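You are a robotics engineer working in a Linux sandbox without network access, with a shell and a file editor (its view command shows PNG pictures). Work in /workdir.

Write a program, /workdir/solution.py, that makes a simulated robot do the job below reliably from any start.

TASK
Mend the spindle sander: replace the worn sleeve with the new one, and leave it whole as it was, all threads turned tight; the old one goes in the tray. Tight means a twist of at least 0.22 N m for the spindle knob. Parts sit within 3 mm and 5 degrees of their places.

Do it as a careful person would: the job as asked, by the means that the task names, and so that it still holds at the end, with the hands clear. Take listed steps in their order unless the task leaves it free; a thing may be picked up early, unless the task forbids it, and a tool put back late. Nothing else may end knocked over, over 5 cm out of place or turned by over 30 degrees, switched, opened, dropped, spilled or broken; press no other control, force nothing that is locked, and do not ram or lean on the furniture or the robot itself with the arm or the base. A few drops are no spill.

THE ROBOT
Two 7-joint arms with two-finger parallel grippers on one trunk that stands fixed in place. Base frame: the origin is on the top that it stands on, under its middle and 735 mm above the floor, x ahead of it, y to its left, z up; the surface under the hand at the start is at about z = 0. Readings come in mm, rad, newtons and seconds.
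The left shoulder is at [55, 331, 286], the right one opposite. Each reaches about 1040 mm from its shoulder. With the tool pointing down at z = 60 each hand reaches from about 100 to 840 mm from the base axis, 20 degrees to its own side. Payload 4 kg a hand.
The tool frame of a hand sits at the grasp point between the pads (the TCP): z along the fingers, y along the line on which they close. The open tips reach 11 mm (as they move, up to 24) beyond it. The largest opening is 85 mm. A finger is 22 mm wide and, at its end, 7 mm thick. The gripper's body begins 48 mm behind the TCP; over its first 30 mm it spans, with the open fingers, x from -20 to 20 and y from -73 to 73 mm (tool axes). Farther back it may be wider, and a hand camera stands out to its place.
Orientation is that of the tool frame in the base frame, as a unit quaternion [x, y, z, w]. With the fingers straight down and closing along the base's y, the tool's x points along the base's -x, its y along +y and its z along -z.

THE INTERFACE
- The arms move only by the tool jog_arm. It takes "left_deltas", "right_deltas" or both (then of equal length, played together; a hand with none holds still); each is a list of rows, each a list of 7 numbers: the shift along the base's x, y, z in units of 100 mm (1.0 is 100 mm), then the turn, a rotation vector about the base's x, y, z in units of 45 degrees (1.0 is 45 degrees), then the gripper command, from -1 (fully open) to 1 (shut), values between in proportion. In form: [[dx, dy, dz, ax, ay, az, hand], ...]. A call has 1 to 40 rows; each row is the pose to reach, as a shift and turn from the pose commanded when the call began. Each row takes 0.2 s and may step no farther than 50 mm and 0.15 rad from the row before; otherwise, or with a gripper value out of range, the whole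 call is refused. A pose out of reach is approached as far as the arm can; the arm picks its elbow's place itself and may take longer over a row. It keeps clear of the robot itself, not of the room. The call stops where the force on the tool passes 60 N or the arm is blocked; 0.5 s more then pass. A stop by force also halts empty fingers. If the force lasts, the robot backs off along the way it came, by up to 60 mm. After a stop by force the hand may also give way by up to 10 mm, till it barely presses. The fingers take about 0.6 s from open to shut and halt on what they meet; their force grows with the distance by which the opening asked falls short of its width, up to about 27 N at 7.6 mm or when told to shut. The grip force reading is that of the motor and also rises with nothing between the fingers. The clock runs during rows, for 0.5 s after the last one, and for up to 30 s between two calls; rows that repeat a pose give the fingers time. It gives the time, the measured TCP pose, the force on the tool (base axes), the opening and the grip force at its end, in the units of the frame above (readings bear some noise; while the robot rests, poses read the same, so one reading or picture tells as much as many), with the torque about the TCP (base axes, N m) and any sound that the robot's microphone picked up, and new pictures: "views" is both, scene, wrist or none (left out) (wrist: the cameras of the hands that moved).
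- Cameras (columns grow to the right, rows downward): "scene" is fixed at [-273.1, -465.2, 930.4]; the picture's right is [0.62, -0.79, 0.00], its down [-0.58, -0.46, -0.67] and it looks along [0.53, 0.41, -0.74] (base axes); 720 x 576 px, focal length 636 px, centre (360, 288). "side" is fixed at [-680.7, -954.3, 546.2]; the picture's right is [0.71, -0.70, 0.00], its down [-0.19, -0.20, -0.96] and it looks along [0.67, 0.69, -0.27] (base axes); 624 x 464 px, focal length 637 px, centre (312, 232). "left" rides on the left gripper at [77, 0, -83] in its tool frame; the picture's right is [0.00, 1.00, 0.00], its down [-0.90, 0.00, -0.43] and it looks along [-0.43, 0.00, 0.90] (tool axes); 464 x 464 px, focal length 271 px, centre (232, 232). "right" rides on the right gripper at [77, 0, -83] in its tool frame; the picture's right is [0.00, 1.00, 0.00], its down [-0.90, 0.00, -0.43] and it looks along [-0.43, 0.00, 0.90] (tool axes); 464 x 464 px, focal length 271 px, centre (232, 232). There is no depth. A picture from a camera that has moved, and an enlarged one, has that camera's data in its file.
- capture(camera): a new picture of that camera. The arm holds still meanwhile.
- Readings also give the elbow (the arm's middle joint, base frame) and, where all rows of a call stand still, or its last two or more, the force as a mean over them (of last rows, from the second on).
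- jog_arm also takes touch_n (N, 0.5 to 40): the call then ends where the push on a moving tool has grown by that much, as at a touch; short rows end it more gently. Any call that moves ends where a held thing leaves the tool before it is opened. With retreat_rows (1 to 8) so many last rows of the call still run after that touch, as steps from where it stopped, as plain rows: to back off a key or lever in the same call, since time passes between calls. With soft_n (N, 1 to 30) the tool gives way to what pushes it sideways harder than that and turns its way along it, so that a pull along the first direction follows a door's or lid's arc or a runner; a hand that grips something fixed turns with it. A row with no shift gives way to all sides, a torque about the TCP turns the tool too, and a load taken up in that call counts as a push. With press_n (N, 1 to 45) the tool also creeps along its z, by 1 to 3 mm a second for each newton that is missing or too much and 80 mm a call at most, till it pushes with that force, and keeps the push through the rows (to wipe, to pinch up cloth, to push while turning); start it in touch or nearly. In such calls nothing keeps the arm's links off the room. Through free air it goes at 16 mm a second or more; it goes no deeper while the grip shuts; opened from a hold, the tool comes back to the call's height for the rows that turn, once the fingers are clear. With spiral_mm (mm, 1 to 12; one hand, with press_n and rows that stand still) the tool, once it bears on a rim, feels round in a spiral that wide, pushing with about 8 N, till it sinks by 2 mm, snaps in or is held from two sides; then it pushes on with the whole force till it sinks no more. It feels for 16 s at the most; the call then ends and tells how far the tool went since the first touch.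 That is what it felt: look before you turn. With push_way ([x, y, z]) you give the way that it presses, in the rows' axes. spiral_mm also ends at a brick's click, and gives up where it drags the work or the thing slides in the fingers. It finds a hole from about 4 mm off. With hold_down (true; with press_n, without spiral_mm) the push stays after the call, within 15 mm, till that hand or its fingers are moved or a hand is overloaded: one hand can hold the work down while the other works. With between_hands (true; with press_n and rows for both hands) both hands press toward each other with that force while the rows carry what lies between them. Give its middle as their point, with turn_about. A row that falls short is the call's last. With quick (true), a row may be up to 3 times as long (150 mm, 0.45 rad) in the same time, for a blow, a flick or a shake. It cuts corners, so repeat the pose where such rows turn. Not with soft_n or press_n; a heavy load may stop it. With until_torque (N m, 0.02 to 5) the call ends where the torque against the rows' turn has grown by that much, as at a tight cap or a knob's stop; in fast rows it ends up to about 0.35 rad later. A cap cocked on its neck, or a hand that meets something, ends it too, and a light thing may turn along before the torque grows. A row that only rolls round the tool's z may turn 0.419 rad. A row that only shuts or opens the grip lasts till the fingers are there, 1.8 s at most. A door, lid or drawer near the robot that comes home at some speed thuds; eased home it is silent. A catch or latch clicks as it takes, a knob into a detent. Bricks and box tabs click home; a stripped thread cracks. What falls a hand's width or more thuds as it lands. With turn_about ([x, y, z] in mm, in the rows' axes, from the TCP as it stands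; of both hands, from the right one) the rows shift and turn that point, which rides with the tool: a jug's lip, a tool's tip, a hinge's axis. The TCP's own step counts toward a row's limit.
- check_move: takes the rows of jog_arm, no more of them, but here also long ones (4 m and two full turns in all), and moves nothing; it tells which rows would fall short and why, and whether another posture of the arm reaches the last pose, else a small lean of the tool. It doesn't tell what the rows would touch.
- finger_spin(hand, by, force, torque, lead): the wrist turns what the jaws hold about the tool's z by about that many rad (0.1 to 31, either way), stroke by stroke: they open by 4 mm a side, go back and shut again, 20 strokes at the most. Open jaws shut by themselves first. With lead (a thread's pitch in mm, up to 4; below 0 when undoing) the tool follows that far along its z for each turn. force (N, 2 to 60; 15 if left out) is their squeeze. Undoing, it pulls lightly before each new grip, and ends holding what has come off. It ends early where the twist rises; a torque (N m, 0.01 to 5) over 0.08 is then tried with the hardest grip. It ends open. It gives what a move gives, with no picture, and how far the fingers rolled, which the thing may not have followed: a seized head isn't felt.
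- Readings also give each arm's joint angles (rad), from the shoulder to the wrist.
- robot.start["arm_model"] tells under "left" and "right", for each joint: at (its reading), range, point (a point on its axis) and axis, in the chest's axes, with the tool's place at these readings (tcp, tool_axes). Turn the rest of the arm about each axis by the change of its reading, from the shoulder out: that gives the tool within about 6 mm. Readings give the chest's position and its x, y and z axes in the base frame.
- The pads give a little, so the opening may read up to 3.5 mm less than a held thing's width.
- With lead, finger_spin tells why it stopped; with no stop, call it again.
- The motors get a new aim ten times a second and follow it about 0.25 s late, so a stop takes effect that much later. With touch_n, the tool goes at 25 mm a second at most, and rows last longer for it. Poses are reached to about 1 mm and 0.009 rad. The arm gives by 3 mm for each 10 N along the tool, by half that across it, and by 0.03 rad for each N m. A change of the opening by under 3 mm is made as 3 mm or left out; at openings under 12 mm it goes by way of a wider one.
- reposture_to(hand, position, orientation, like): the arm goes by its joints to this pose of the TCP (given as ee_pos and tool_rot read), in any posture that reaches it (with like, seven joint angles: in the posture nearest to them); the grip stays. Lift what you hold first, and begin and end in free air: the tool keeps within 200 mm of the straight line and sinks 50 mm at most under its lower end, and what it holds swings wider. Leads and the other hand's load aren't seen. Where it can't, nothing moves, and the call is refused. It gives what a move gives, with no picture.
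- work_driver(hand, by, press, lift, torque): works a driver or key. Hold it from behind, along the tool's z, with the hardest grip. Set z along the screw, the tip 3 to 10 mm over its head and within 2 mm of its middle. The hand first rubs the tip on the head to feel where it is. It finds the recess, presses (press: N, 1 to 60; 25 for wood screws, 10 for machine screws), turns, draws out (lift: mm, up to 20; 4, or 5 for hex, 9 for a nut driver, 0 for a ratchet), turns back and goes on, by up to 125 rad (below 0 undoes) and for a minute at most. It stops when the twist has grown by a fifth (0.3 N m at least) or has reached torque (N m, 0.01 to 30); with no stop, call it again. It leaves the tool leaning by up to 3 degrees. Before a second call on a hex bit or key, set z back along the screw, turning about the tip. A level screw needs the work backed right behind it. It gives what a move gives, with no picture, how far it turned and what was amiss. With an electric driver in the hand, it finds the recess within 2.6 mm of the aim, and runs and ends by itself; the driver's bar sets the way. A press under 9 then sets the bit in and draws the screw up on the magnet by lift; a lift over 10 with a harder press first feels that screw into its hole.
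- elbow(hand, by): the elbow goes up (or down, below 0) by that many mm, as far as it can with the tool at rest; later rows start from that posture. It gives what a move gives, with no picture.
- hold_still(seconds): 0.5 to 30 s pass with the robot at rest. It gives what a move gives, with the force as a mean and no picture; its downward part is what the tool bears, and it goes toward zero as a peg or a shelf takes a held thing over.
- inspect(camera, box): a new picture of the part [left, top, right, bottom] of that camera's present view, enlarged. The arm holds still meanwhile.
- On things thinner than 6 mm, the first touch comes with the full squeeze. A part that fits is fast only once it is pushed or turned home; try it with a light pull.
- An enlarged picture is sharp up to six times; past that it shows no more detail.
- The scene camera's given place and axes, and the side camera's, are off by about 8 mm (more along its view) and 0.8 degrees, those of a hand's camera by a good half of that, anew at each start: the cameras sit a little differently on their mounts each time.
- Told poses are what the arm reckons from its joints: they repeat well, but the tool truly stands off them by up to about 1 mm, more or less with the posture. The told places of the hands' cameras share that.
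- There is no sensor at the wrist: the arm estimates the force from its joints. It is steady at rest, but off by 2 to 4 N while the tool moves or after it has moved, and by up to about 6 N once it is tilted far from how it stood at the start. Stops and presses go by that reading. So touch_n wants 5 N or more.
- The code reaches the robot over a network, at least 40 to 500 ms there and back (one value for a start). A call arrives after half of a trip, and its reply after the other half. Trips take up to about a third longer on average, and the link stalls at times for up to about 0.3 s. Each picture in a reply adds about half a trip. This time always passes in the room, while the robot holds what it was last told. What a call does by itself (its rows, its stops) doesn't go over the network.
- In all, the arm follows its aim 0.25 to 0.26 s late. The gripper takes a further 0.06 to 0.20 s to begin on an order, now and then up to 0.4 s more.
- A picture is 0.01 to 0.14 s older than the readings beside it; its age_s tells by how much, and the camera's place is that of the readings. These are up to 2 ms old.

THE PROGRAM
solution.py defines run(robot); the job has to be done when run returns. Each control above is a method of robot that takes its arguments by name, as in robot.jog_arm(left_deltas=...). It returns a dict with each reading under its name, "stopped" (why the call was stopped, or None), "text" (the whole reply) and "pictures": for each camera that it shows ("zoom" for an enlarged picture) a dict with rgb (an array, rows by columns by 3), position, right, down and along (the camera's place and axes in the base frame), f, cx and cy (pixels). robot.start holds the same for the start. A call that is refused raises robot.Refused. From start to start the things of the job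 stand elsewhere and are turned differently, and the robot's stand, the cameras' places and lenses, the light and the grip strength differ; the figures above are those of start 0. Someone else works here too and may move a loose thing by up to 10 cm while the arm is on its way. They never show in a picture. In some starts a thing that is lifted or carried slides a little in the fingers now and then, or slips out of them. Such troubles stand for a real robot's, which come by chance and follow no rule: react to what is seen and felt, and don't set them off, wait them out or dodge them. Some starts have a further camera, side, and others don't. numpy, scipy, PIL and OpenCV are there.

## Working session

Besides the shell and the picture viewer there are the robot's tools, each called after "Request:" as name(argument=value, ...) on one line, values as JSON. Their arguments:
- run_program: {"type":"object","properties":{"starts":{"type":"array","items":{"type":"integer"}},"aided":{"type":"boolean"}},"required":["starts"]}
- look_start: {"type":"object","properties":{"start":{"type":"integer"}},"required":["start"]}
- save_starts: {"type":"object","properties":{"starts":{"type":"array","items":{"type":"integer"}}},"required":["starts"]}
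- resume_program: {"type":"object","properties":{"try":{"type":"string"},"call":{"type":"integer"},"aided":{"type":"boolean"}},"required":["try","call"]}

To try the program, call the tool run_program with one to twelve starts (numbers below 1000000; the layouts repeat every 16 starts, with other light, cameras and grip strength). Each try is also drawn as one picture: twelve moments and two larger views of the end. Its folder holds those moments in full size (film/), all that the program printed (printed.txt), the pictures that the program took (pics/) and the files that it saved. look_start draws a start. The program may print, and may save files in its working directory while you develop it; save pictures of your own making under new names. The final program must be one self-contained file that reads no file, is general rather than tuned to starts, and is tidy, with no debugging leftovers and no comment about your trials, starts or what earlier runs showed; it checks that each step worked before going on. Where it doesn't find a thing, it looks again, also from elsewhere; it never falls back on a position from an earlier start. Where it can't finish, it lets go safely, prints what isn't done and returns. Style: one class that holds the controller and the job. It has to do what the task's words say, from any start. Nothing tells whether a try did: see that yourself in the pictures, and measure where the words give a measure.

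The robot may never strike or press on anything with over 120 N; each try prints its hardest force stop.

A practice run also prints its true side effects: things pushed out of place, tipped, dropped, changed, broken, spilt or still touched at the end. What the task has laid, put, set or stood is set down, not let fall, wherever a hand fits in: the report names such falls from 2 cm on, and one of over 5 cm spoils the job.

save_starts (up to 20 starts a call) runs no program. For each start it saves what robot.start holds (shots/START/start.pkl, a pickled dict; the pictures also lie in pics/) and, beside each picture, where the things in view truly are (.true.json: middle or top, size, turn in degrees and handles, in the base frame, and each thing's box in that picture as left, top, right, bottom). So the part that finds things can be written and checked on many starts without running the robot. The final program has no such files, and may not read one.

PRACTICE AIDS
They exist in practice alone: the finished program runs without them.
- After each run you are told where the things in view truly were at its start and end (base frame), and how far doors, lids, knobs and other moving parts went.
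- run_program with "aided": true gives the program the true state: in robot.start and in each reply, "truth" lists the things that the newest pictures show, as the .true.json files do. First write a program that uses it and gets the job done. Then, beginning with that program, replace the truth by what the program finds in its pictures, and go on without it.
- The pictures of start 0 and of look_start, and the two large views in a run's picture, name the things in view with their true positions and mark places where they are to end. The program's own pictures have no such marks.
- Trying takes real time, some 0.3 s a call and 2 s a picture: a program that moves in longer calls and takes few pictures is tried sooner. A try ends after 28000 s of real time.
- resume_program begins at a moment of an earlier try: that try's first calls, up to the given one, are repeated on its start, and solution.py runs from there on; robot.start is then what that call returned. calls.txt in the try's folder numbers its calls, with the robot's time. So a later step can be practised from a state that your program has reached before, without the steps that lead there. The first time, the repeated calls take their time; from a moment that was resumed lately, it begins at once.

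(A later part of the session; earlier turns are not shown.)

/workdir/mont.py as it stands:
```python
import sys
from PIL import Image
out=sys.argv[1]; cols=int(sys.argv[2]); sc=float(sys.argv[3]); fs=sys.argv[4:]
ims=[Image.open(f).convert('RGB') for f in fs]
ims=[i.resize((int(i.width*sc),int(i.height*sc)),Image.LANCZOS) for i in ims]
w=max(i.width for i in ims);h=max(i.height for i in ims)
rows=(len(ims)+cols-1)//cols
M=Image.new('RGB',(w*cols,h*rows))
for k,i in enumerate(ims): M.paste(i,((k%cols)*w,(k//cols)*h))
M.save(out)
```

View /workdir/pics/m1.png

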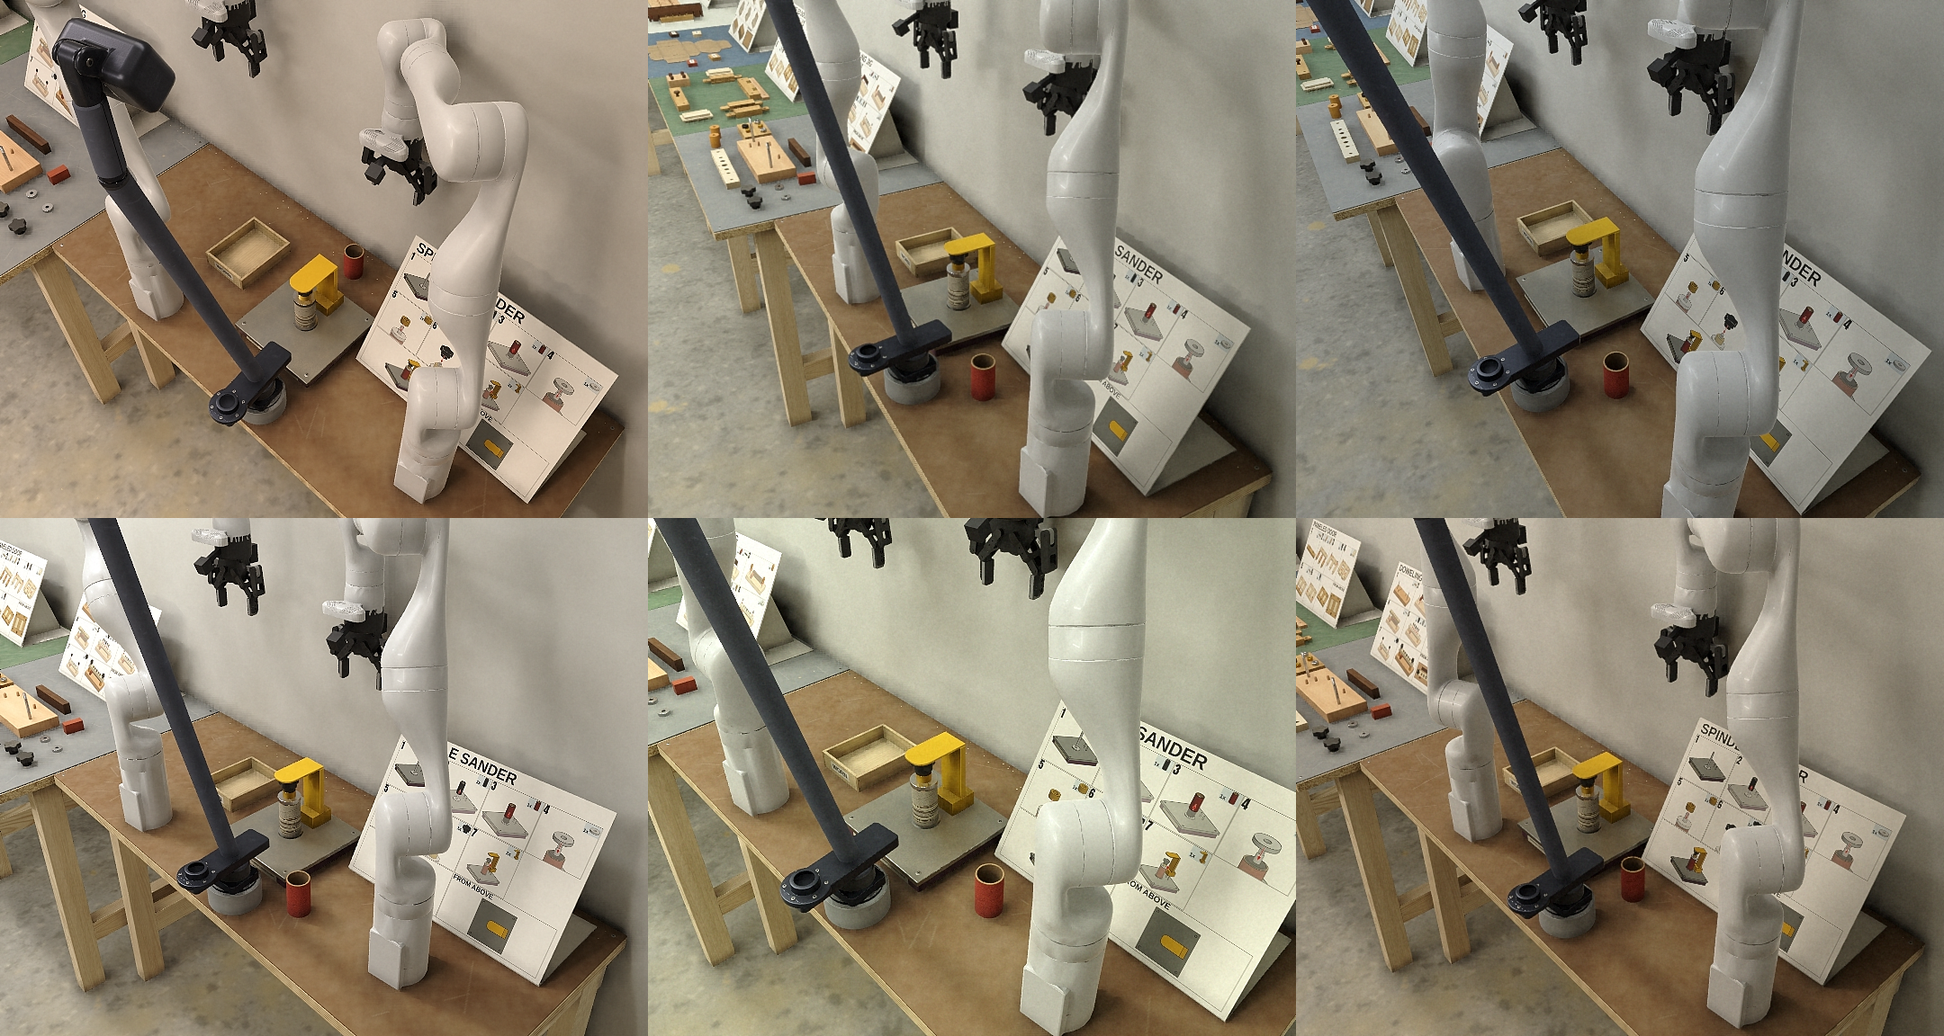

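View /workdir/pics/m2.png

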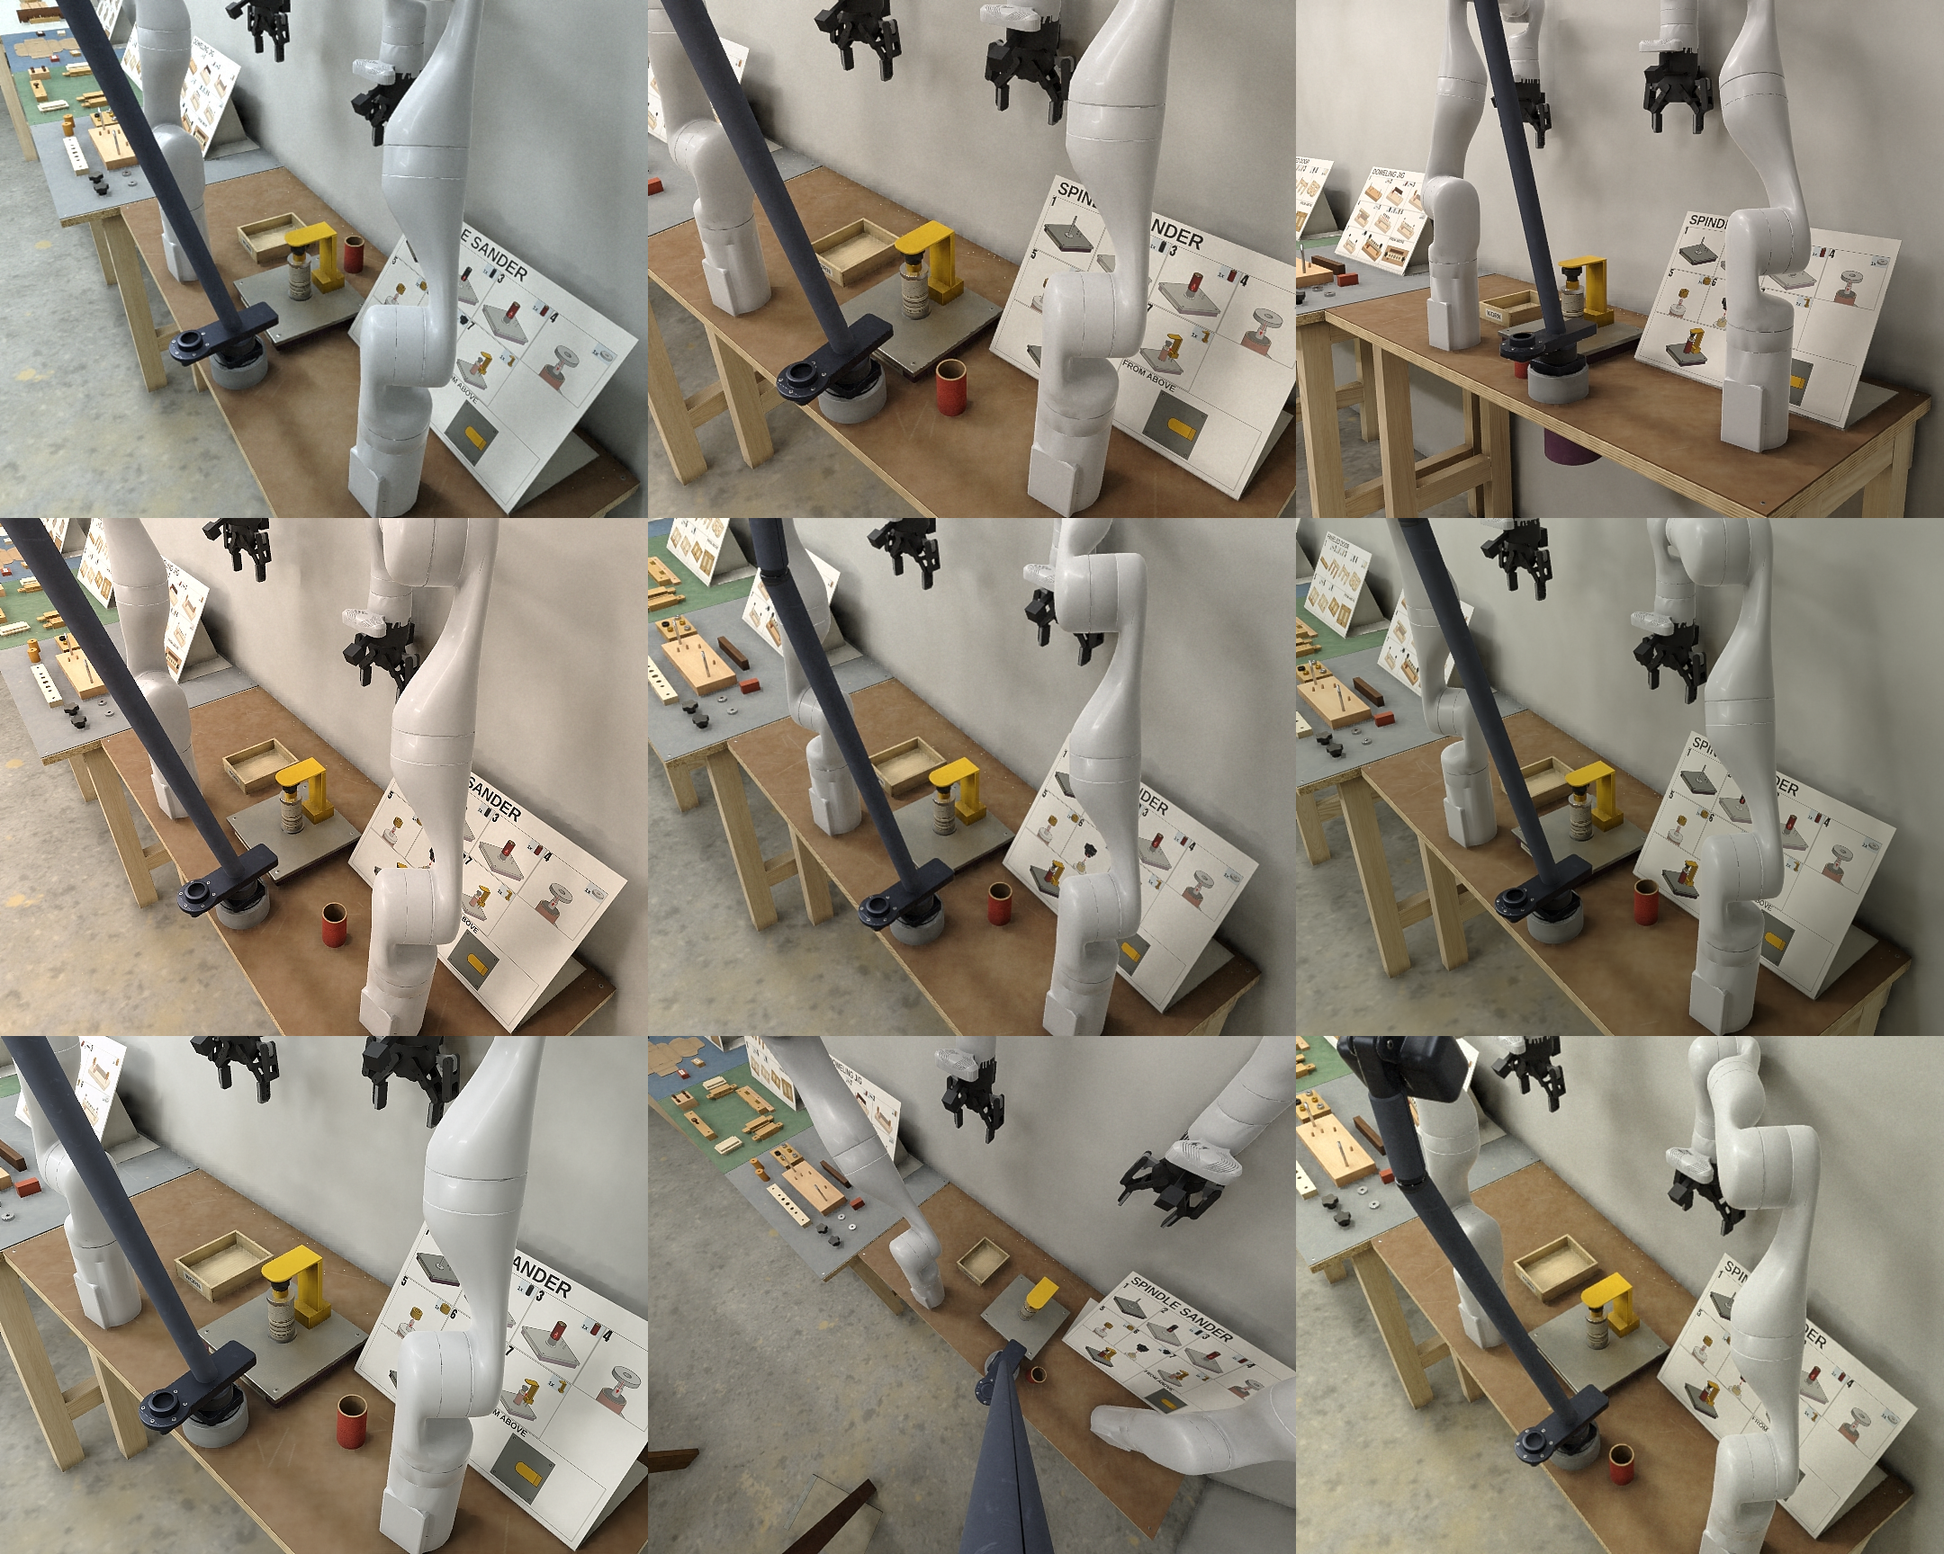

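```bash
cd /workdir; cat > solution.py <<'E'
import numpy as np
from scipy.spatial.transform import Rotation as Rot
from PIL import Image
def move(robot,hand,st,pos,R,g=-1,views='none'):
    p0=np.array(st[hand+'_ee_pos']);R0=Rot.from_quat(st[hand+'_tool_rot'])
    d=np.array(pos)-p0; rv=(R*R0.inv()).as_rotvec()
    n=int(max(np.linalg.norm(d)/40,np.linalg.norm(rv)/0.13))+1
    rows=[list(d*(i+1)/n/100)+list(rv*(i+1)/n/(np.pi/4))+[g] for i in range(n)]
    r=robot.jog_arm(**{hand+'_deltas':rows},views=views)
    print(r['text'])
    return r
def run(robot):
    st=robot.start
    D=Rot.from_quat([0,1,0,0])
    robot.inspect(camera='scene',box=[270,255,360,365])
    robot.inspect(camera='side',box=[255,210,335,300])
    # leaflet from the hand camera
    st=move(robot,'right',st,[300,-20,330],D)
    st=move(robot,'right',st,[200,0,300],Rot.from_euler('z',0,degrees=True)*D,views='wrist')
    st=move(robot,'right',st,[200,-200,330],Rot.from_euler('y',-25,degrees=True)*D,views='both')
    robot.inspect(camera='right',box=[0,30,232,262])
    robot.inspect(camera='right',box=[120,30,352,262])
    st=move(robot,'right',st,[180,-20,260],D,views='both')
    st=move(robot,'right',st,[186,-20,240],Rot.from_euler('z',90,degrees=True)*D,views='both')
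    robot.inspect(camera='right',box=[116,116,348,348])
E
```

```text
(no output)
```

Request:
run_program(starts=[0], aided=true)

```text
start 0: the program ran to its end; ended at 11 s after 10 calls; force stops 0; side effects: none; picture: runs/002_start0/film.png
truly, at the start (base frame, mm): new sleeve middle [59.0, -134.0, 37.0], turned -141.0 degrees; drum washer middle [186.0, 32.0, 116.0], turned -97.0 degrees; brass collar middle [186.0, 32.0, 127.0], turned -97.0 degrees; spindle guard middle [218.0, 29.0, 101.0], turned -97.0 degrees; spindle knob middle [186.0, 32.0, 147.0], turned -97.0 degrees; worn sleeve middle [186.0, 32.0, 73.0], turned -97.0 degrees; worn tray top [268.0, 259.0, 6.0], turned -97.0 degrees; leaflet middle [292.0, -322.0, 133.0], turned -97.0 degrees; tray middle [268.0, 259.0, 18.0], turned -97.0 degrees
truly, at the end (base frame, mm): new sleeve middle [59.0, -134.0, 37.0], turned -141.0 degrees; drum washer middle [186.0, 32.0, 116.0], turned -97.0 degrees; brass collar middle [186.0, 32.0, 127.0], turned -97.0 degrees; spindle guard middle [218.0, 29.0, 101.0], turned -97.0 degrees; spindle knob middle [186.0, 32.0, 147.0], turned -97.0 degrees; worn sleeve middle [186.0, 32.0, 73.0], turned -97.0 degrees; worn tray top [268.0, 259.0, 6.0], turned -97.0 degrees; leaflet middle [292.0, -322.0, 133.0], turned -97.0 degrees; tray middle [268.0, 259.0, 18.0], turned -97.0 degrees
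elbow: [98.0, -281.9, 702.1]
right joints allow a turn about the tool's z of: [5.061, -1.047]
chest position: [-0.1, 0.1, 285.8]
chest axes: [[1.0, 0.0, 0.0], [0.0, 1.0, 0.0], [0.0, 0.0, 1.0]]
time: 4.8
left_ee_pos: [308.0, 341.2, 426.7]
left_tool_rot: [0.001, 1.0, -0.001, 0.0]
left_wrist_force: [0.1, 1.1, 0.4]
left_ft_torque: [-0.16, 0.06, 0.07]
left_width: 85.3
left_finger_force: 0.0
left_joint angles: [-1.349, -0.286, -0.881, 1.593, -0.223, 1.728, -2.688]
left_elbow: [24.9, 211.1, 688.1]
right_ee_pos: [201.1, -200.0, 330.6]
right_tool_rot: [-0.002, 0.977, 0.002, 0.212]
right_wrist_force: [-0.2, -1.3, 0.1]
right_ft_torque: [0.22, 0.08, 0.15]
right_width: 85.3
right_finger_force: 0.0
right_joint angles: [1.019, -0.461, -0.216, 2.18, 0.318, 1.271, 1.852]
right_elbow: [-34.1, -493.1, 662.1]
right joints allow a turn about the tool's z of: [4.712, -2.269]
chest position: [-0.1, 0.1, 285.8]
chest axes: [[1.0, 0.0, 0.0], [0.0, 1.0, 0.0], [0.0, 0.0, 1.0]]
time: 7.0
left_ee_pos: [308.0, 341.3, 426.8]
left_tool_rot: [0.001, 1.0, 0.0, 0.001]
left_wrist_force: [-1.0, 1.4, 1.3]
left_ft_torque: [-0.19, -0.1, 0.02]
left_width: 85.3
left_finger_force: 0.1
left_joint angles: [-1.349, -0.286, -0.881, 1.593, -0.223, 1.728, -2.688]
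left_elbow: [24.9, 211.1, 688.1]
right_ee_pos: [179.5, -18.8, 259.2]
right_tool_rot: [-0.001, 1.0, -0.003, 0.001]
right_wrist_force: [0.6, -2.4, -0.2]
right_ft_torque: [0.29, 0.21, 0.11]
right_width: 85.3
right_finger_force: 0.1
right_joint angles: [1.025, 0.129, -0.202, 1.887, 0.033, 1.133, 1.904]
right_elbow: [92.1, -287.7, 703.0]
right joints allow a turn about the tool's z of: [5.061, -1.222]
chest position: [-0.1, 0.1, 285.8]
chest axes: [[1.0, 0.0, 0.0], [0.0, 1.0, 0.0], [0.0, 0.0, 1.0]]
time: 10.8
left_ee_pos: [308.0, 341.2, 426.7]
left_tool_rot: [0.001, 1.0, 0.0, 0.001]
left_wrist_force: [-1.0, 1.3, 1.3]
left_ft_torque: [-0.18, -0.1, 0.02]
left_width: 85.3
left_finger_force: 0.1
left_joint angles: [-1.349, -0.286, -0.881, 1.593, -0.223, 1.728, -2.686]
left_elbow: [24.9, 211.1, 688.1]
right_ee_pos: [186.5, -21.4, 240.8]
right_tool_rot: [-0.705, 0.709, 0.0, 0.0]
right_wrist_force: [-0.6, 0.7, 0.5]
right_ft_torque: [-0.09, 0.02, 0.16]
right_width: 85.3
right_finger_force: 0.1
right_joint angles: [0.204, 0.398, -1.29, 1.909, 0.421, 1.15, 3.054]
right_elbow: [215.9, -308.0, 676.0]
right joints allow a turn about the tool's z of: [6.283, -0.873]
chest position: [-0.1, 0.1, 285.8]
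chest axes: [[1.0, 0.0, 0.0], [0.0, 1.0, 0.0], [0.0, 0.0, 1.0]]
```

```bash
cd /workdir; ls runs/002_start0 runs/002_start0/pics; cat runs/002_start0/calls.txt; head -30 runs/002_start0/printed.txt; cat runs/002_start0/pics/*zoom*.json | head -c 1500
```

```text
runs/002_start0:
calls.txt
film
film.png
pics
printed.txt
solution.py

runs/002_start0/pics:
000_left.json
000_left.png
000_right.json
000_right.png
000_scene.json
000_scene.png
000_side.json
000_side.png
001_zoom.json
001_zoom.png
002_zoom.json
002_zoom.png
004_right.json
004_right.png
005_right.json
005_right.png
005_scene.json
005_scene.png
006_zoom.json
006_zoom.png
007_zoom.json
007_zoom.png
008_right.json
008_right.png
008_scene.json
008_scene.png
009_right.json
009_right.png
009_scene.json
009_scene.png
010_zoom.json
010_zoom.png
1 0.1 s inspect
2 0.3 s inspect
3 1.5 s jog_arm
4 2.7 s jog_arm
5 4.8 s jog_arm
6 5.0 s inspect
7 5.3 s inspect
8 7.0 s jog_arm
9 10.8 s jog_arm
10 11.1 s inspect
time: 1.5
left_ee_pos: [308.0, 341.4, 426.7]
left_tool_rot: [0.001, 1.0, -0.001, 0.0]
left_wrist_force: [-0.1, 0.9, 0.3]
left_ft_torque: [-0.14, -0.02, 0.02]
left_width: 85.3
left_finger_force: 0.2
left_joint angles: [-1.349, -0.284, -0.881, 1.593, -0.223, 1.73, -2.688]
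left_elbow: [26.0, 212.0, 688.1]
right_ee_pos: [299.1, -20.2, 329.7]
right_tool_rot: [0.002, 1.0, 0.001, 0.003]
right_wrist_force: [-0.3, -0.4, -0.7]
right_ft_torque: [0.05, -0.01, 0.02]
right_width: 85.3
right_finger_force: 0.0
right_joint angles: [0.841, 0.197, -0.089, 1.564, 0.021, 1.377, 2.206]
right_elbow: [119.0, -271.9, 699.0]
right joints allow a turn about the tool's z of: [5.411, -0.873]
chest position: [-0.1, 0.1, 285.8]
chest axes: [[1.0, 0.0, 0.0], [0.0, 1.0, 0.0], [0.0, 0.0, 1.0]]
time: 2.7
left_ee_pos: [307.9, 341.4, 426.7]
left_tool_rot: [0.001, 1.0, -0.001, 0.0]
left_wrist_force: [-0.1, 0.9, 0.4]
left_ft_torque: [-0.14, -0.02, 0.02]
left_width: 85.3
left_finger_force: 0.1
left_joint angles: [-1.349, -0.284, -0.881, 1.593, -0.223, 1.73, -2.688]
left_elbow: [26.0, 212.0, 688.1]
right_ee_pos: [200.3, 0.2, 299.9]
{"position": [-273.1, -465.2, 930.4], "right": [0.6154, -0.7882, 0.0], "down": [-0.585, -0.4568, -0.6701], "along": [0.5282, 0.4124, -0.7423], "f": 3333.0, "cx": 595.6, "cy": 172.8, "age_s": 0.083}{"position": [-680.7, -954.3, 546.2], "right": [0.7148, -0.6993, 0.0], "down": [-0.1922, -0.1964, -0.9615], "along": [0.6724, 0.6873, -0.2748], "f": 3286.2, "cx": 399.6, "cy": 113.4, "age_s": 0.084}{"position": [97.6, -200.3, 374.6], "right": [-0.0043, 1.0, 0.0008], "down": [0.6423, 0.0021, 0.7664], "along": [0.7664, 0.0038, -0.6423], "f": 541.5, "cx": 464.0, "cy": 404.0, "age_s": 0.077}{"position": [97.7, -200.1, 374.7], "right": [-0.0042, 1.0, 0.0005], "down": [0.6425, 0.0022, 0.7662], "along": [0.7662, 0.0036, -0.6425], "f": 541.5, "cx": 224.0, "cy": 404.0, "age_s": 0.087}{"position": [186.9, -98.2, 324.2], "right": [-1.0, 0.0071, -0.0007], "down": [0.0061, 0.9032, 0.4291], "along": [0.0036, 0.4291, -0.9032], "f": 541.5, "cx": 232.0, "cy": 232.0, "age_s":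 0.095}
```

```bash
cd /workdir; python3 mont.py pics/m1.png 3 1.3 runs/002_start0/pics/{001_zoom,002_zoom,004_right,005_right,006_zoom,007_zoom,008_right,009_right,010_zoom}.png
```

```text
(no output)
```

View /workdir/pics/m1.png

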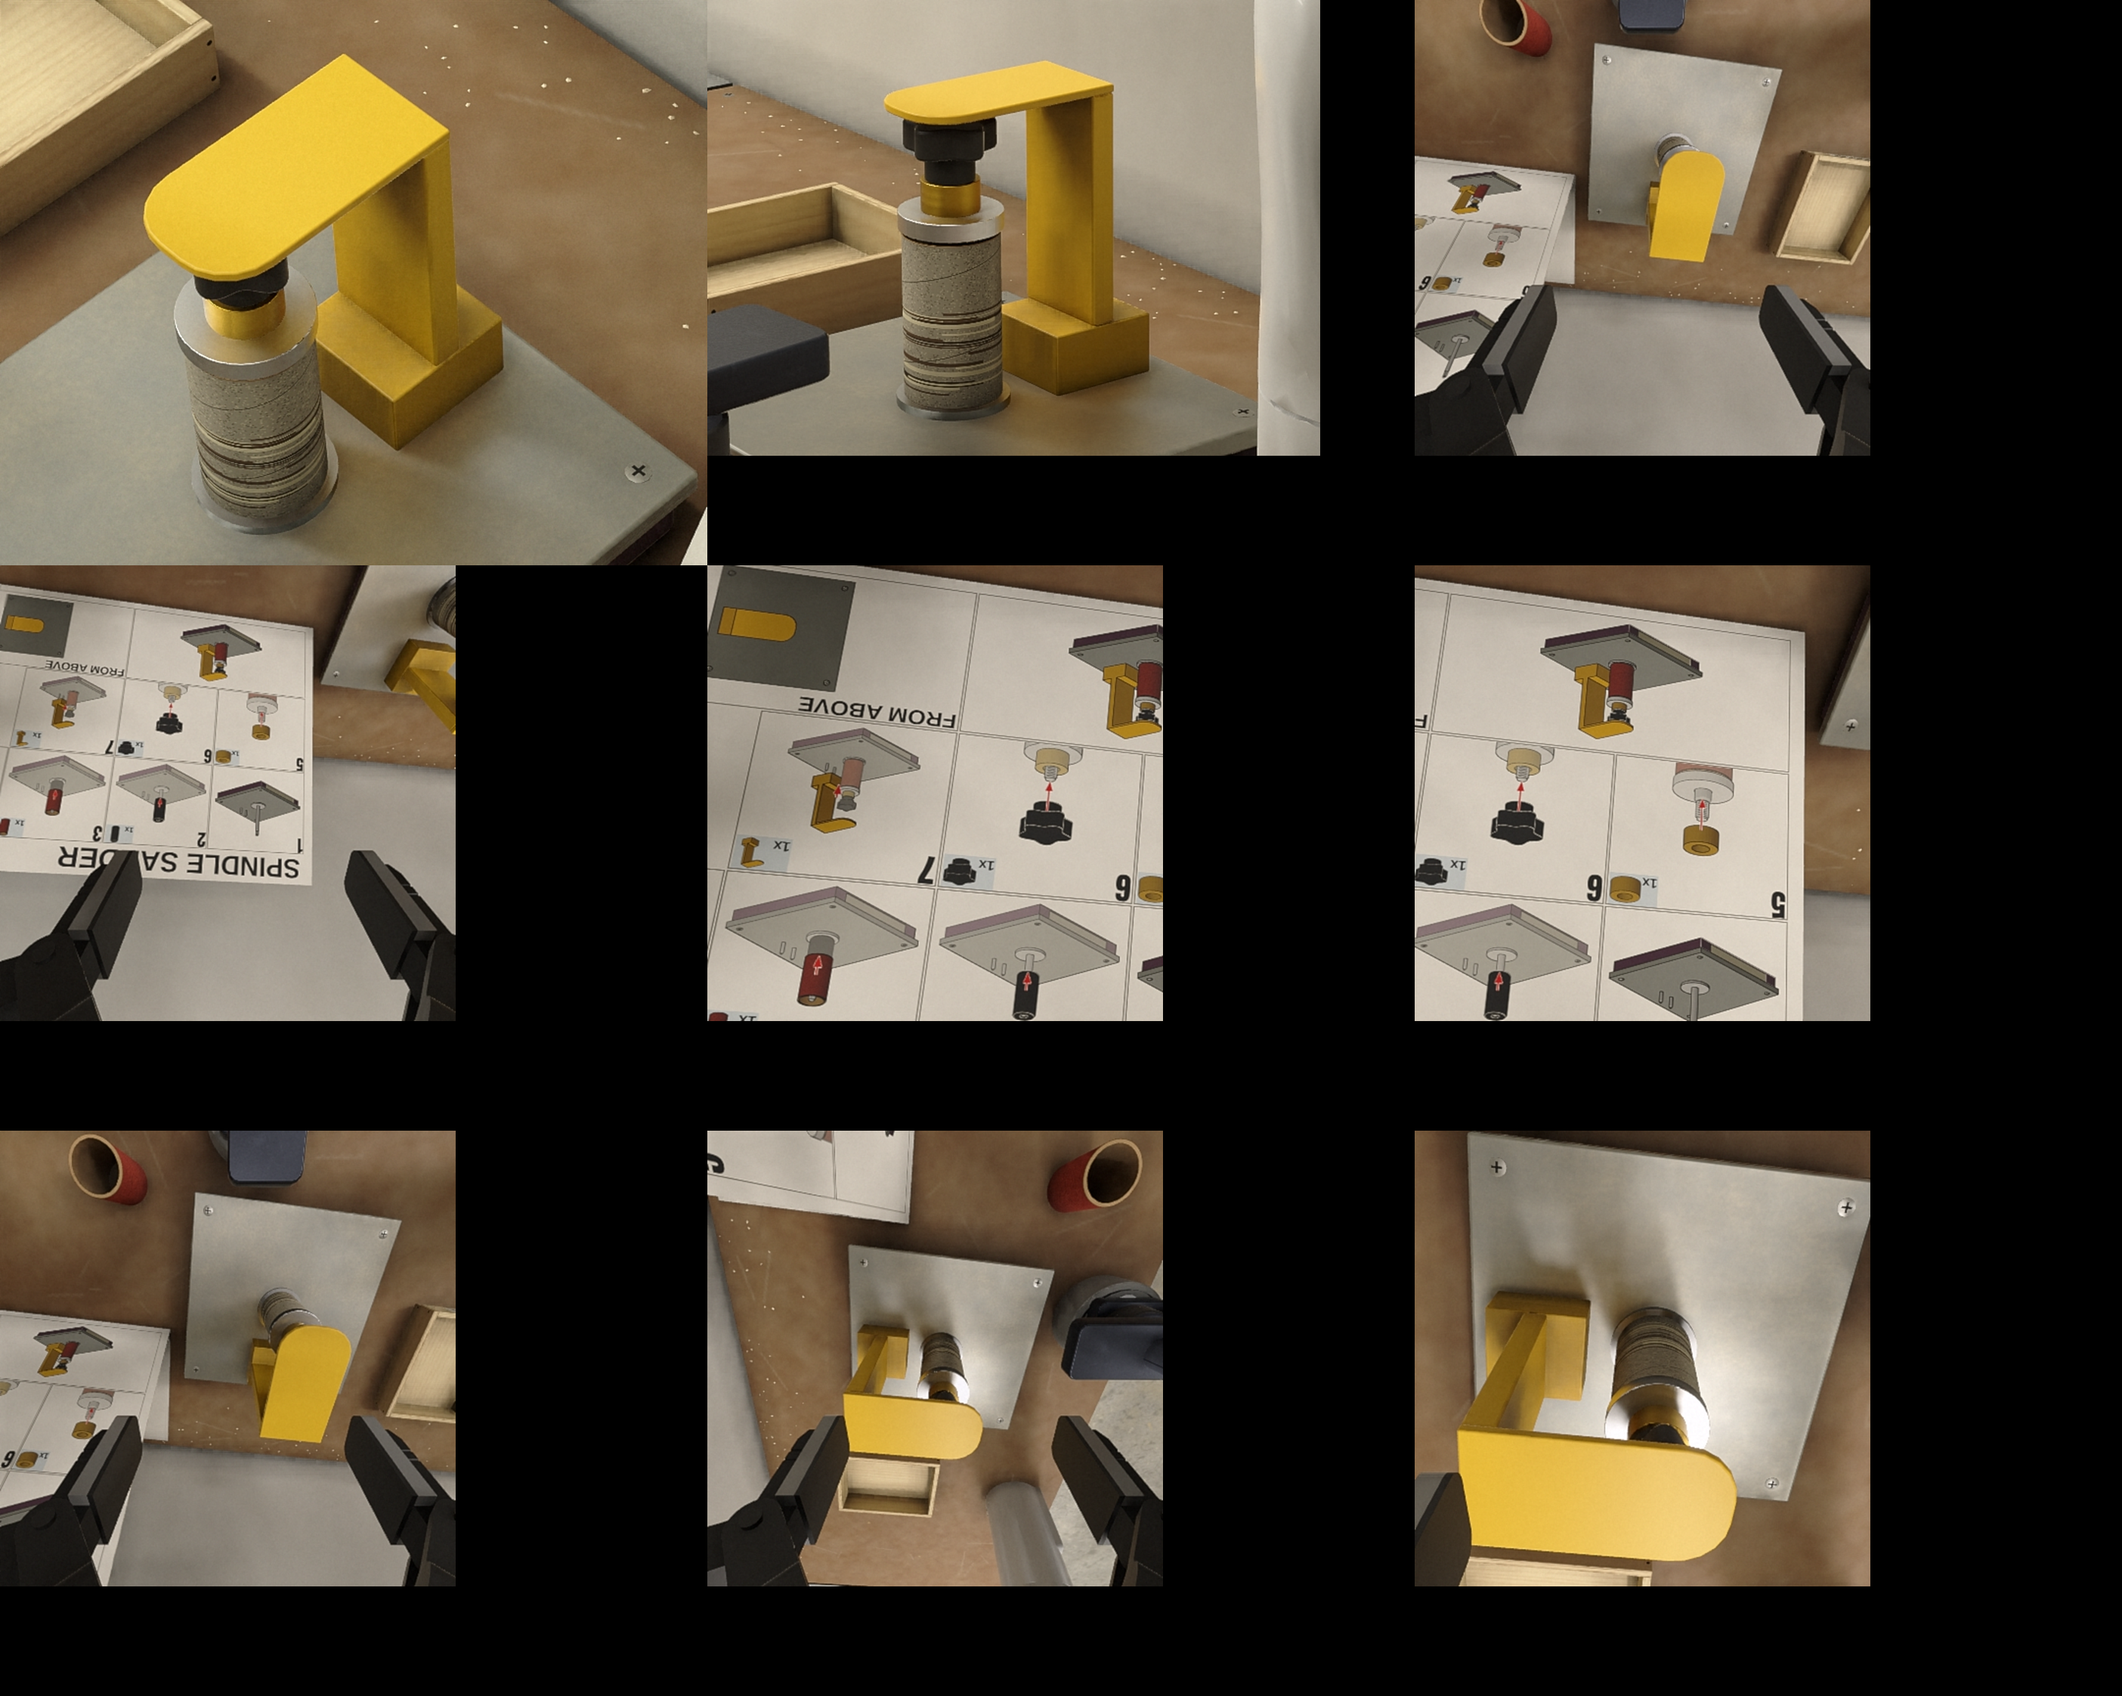

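```bash
cd /workdir; cat > devlib.py <<'E'
import numpy as np
from scipy.spatial.transform import Rotation as Rot
np.set_printoptions(precision=2,suppress=True,linewidth=200)
D=Rot.from_quat([0,1,0,0])
def down(yaw): return Rot.from_euler('z',yaw,degrees=True)*D
def G(w): return float(np.clip(1-2*w/85.0,-1,1))
class Dev:
    def __init__(s,robot):
        s.r=robot; s.st=robot.start; s.cmd={}; s.g={}
        for h in('left','right'):
            s.sync(h); s.g[h]=-1 if s.st[h+'_finger_force']<3 and s.st[h+'_width']>80 else (1 if s.st[h+'_finger_force']>10 else G(s.st[h+'_width']))
        s.truth={}; s.upd(s.st)
    def upd(s,r):
        if 'right_ee_pos' in r: s.st=r
        t=r.get('truth')
        if t:
            if isinstance(t,dict): t=t.get('things',t)
            for th in t: s.truth[th['name']]=th
        return r
    def sync(s,h): s.cmd[h]=(np.array(s.st[h+'_ee_pos'],float),Rot.from_quat(s.st[h+'_tool_rot']))
    def pos(s,h): return np.array(s.st[h+'_ee_pos'],float)
    def show(s,h,tag=''):
        r=s.st; p,R=s.cmd[h]
        e=(Rot.from_quat(r[h+'_tool_rot'])*R.inv()).as_rotvec()
        extra=[l for l in r['text'].split('\n') if not l.startswith(('left_','right_','time','chest')) and 'joints allow' not in l]
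        print(f"{tag} t={r['time']} p={s.pos(h)} err={s.pos(h)-p} rerr={np.degrees(e)} F={r[h+'_wrist_force']} T={r[h+'_ft_torque']} w={r[h+'_width']} gf={r[h+'_finger_force']} q7={r[h+'_joint angles'][6]} stop={r['stopped']}",extra)
    def move(s,h,pos=None,R=None,g=None,d=None,step=40,rstep=0.13,hold=0,tag='',**kw):
        p0,R0=s.cmd[h]
        if d is not None: pos=p0+np.array(d)
        pos=p0 if pos is None else np.array(pos,float); R=R0 if R is None else R
        if g is not None: s.g[h]=g
        dd=pos-p0; rv=(R*R0.inv()).as_rotvec()
        n=int(max(np.linalg.norm(dd)/step,np.linalg.norm(rv)/rstep))+1
        rows=[[float(v) for v in list(dd*(i+1)/n/100)+list(rv*(i+1)/n/(np.pi/4))+[s.g[h]]] for i in range(n)]
        rows+=[rows[-1]]*hold
        r=s.upd(s.r.jog_arm(**{h+'_deltas':rows},**kw))
        s.cmd[h]=(pos,R)
        s.show(h,tag)
        if r['stopped'] or any(k in kw for k in('press_n','soft_n')): s.sync(h)
        return r
    def zoom(s,cam,P,rad):
        if cam in('scene','side'): c=s.cams[cam] if hasattr(s,'cams') else s.r.start['pictures'][cam]
        else: c=s.r.capture(camera=cam)['pictures'][cam]
        v=np.array(P)-c['position']; z=v@c['along']; u=c['cx']+c['f']*(v@c['right'])/z; w=c['cy']+c['f']*(v@c['down'])/z; k=c['f']*rad/z
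        H,W=c['rgb'].shape[:2]
        box=[int(max(0,u-k)),int(max(0,w-k)),int(min(W,u+k)),int(min(H,w+k))]
        return s.upd(s.r.inspect(camera=cam,box=box))
    def tr(s,*names):
        for n in names:
            t=s.truth.get(n); print('   truth',n,t and {k:v for k,v in t.items() if k not in('name','box')})
E
cat > mk.sh <<'E'
#!/bin/sh
cat /workdir/devlib.py "$1" > /workdir/solution.py
E
chmod +x mk.sh
cat > e1.py <<'E'
def run(robot):
    d=Dev(robot); h='right'
    print(type(robot.start['truth']))
    yaw=-7.0; u=np.array([np.cos(np.radians(yaw)),np.sin(np.radians(yaw)),0])
    S=np.array([186,32,0.]); C=S+70*u
    d.move(h,C+[0,0,260],down(yaw),tag='over')
    for dd in ([0.5,0,0],[0.5,0,0],[-1,0,0],[0,0.3,0],[0,-0.3,0],[0,0,0]):
        d.move(h,d=dd,tag='small')
    d.move(h,C+[0,0,150],tag='down',step=20,views='wrist')
    d.zoom('side',S+[30,0,110],90)
    d.move(h,g=1,tag='shut',hold=2)
    d.zoom('side',S+[30,0,110],90)
    for i in range(4):
        d.move(h,d=[0,0,8],step=4,tag='lift',hold=2)
    d.zoom('side',S+[30,0,110],90); d.tr('spindle guard')
    d.move(h,d=[0,0,20],step=10,tag='lift',hold=2)
    d.move(h,d=[60,0,0],step=10,tag='back',hold=2,views='wrist')
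    d.zoom('side',S+[60,0,110],110); d.tr('spindle guard')
    d.zoom('scene',S+[60,0,80],90); d.tr('spindle guard')
E
./mk.sh e1.py
```

```text
(no output)
```

Request:
run_program(starts=[0], aided=true)

```text
start 0: the program ran to its end; ended at 24 s after 20 calls; force stops 0; side effects: spindle guard is still touched; picture: runs/003_start0/film.png
truly, at the start (base frame, mm): new sleeve middle [59.0, -134.0, 37.0], turned -141.0 degrees; drum washer middle [186.0, 32.0, 116.0], turned -97.0 degrees; brass collar middle [186.0, 32.0, 127.0], turned -97.0 degrees; spindle guard middle [218.0, 29.0, 101.0], turned -97.0 degrees; spindle knob middle [186.0, 32.0, 147.0], turned -97.0 degrees; worn sleeve middle [186.0, 32.0, 73.0], turned -97.0 degrees; worn tray top [268.0, 259.0, 6.0], turned -97.0 degrees; leaflet middle [292.0, -322.0, 133.0], turned -97.0 degrees; tray middle [268.0, 259.0, 18.0], turned -97.0 degrees
truly, at the end (base frame, mm): new sleeve middle [59.0, -134.0, 37.0], turned -141.0 degrees; drum washer middle [186.0, 32.0, 116.0], turned -97.0 degrees; brass collar middle [186.0, 32.0, 127.0], turned -97.0 degrees; spindle guard middle [278.0, 28.0, 152.0], turned -97.0 degrees; spindle knob middle [186.0, 32.0, 147.0], turned -97.0 degrees; worn sleeve middle [186.0, 32.0, 73.0], turned -97.0 degrees; worn tray top [268.0, 259.0, 6.0], turned -97.0 degrees; tray middle [268.0, 259.0, 18.0], turned -97.0 degrees; leaflet middle [292.0, -322.0, 133.0], turned -97.0 degrees
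]
small t=4.6 p=[256.6  23.4 259.7] err=[ 0.12 -0.07 -0.3 ] rerr=[-0.12 -0.11  0.  ] F=[-1.3, -0.1, 0.8] T=[0.04, -0.09, -0.06] w=85.3 gf=0.1 q7=1.923 stop=None []
small t=5.4 p=[255.3  23.6 259.8] err=[-0.18  0.13 -0.2 ] rerr=[-0.24 -0.1   0.  ] F=[-1.8, -0.3, 0.2] T=[0.07, -0.18, -0.05] w=85.3 gf=0.2 q7=1.92 stop=None []
small t=6.3 p=[255.7  24.  260.2] err=[0.22 0.23 0.2 ] rerr=[-0.12 -0.11  0.  ] F=[-1.7, -0.1, 0.1] T=[0.11, -0.11, 0.06] w=85.3 gf=0.0 q7=1.92 stop=None []
small t=7.1 p=[255.7  24.  260.1] err=[0.22 0.53 0.1 ] rerr=[-0.12 -0.11  0.  ] F=[-1.9, 0.0, 0.2] T=[0.09, -0.15, 0.07] w=85.3 gf=0.0 q7=1.92 stop=None []
small t=8.0 p=[255.7  24.  260.2] err=[0.22 0.53 0.2 ] rerr=[-0.12 -0.11  0.  ] F=[-1.8, 0.1, 0.2] T=[0.09, -0.13, 0.04] w=85.3 gf=0.1 q7=1.92 stop=None []
down t=9.8 p=[255.4  23.7 150.1] err=[-0.08  0.23  0.1 ] rerr=[-0.12 -0.11  0.  ] F=[-0.9, -1.6, -0.8] T=[0.21, -0.08, 0.2] w=85.3 gf=0.1 q7=1.902 stop=None []
shut t=11.9 p=[255.5  23.6 150.3] err=[0.02 0.13 0.3 ] rerr=[-0.12 -0.11  0.  ] F=[-1.1, -1.8, 0.1] T=[0.13, 0.02, 0.09] w=49.9 gf=26.7 q7=1.902 stop=None []
lift t=13.8 p=[255.4  23.4 158.5] err=[-0.08 -0.07  0.5 ] rerr=[-0.12 -0.11  0.  ] F=[0.1, 0.5, -2.4] T=[-0.03, 0.15, -0.02] w=49.9 gf=26.8 q7=1.902 stop=None []
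lift t=15.4 p=[255.4  23.5 166.2] err=[-0.08  0.03  0.2 ] rerr=[-0.12 -0.11  0.  ] F=[0.6, -1.0, -2.5] T=[0.21, 0.28, -0.08] w=49.9 gf=26.7 q7=1.902 stop=None []
lift t=17.0 p=[255.4  23.  174.1] err=[-0.08 -0.47  0.1 ] rerr=[-0.12 -0.11  0.  ] F=[-0.8, 1.0, -1.9] T=[-0.01, -0.14, -0.15] w=49.9 gf=27.1 q7=1.904 stop=None []
lift t=18.7 p=[255.3  23.9 181.7] err=[-0.18  0.43 -0.3 ] rerr=[-0.12 -0.11  0.  ] F=[1.1, -0.7, -2.2] T=[0.15, 0.15, 0.0] w=49.9 gf=26.7 q7=1.904 stop=None []
   truth spindle guard {'centre': [218.0, 29.0, 132.0], 'size': [50.0, 116.0, 137.0], 'yaw': -97.0, 'tilt': 0, 'foot_top_z': [63.0, 201.0]}
lift t=20.5 p=[255.5  23.9 202.6] err=[0.02 0.43 0.6 ] rerr=[-0.12 -0.11  0.  ] F=[0.7, -1.0, -2.6] T=[0.13, 0.17, 0.0] w=49.9 gf=26.9 q7=1.908 stop=None []
back t=23.0 p=[315.6  23.7 201.8] err=[ 0.12  0.23 -0.2 ] rerr=[-0.24 -0.1   0.  ] F=[-0.4, -0.7, -1.2] T=[0.02, 0.03, -0.05] w=49.9 gf=27.0 q7=2.044 stop=None []
   truth spindle guard {'centre': [278.0, 28.0, 152.0], 'size': [50.0, 116.0, 137.0], 'yaw': -97.0, 'tilt': 0, 'foot_top_z': [83.0, 221.0]}
   truth spindle guard {'centre': [278.0, 28.0, 152.0], 'size': [50.0, 116.0, 137.0], 'yaw': -97.0, 'tilt': 0, 'foot_top_z': [83.0, 221.0]}
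```

```bash
cd /workdir; ls runs/003_start0/pics | grep png | tr '\n' ' '; python3 mont.py pics/m1.png 3 1 $(ls runs/003_start0/pics/*.png | grep -v 000_ | tail -6)
```

```text
000_left.png 000_right.png 000_scene.png 000_side.png 009_right.png 010_zoom.png 013_zoom.png 019_zoom.png 021_right.png 023_zoom.png 024_zoom.png 
```

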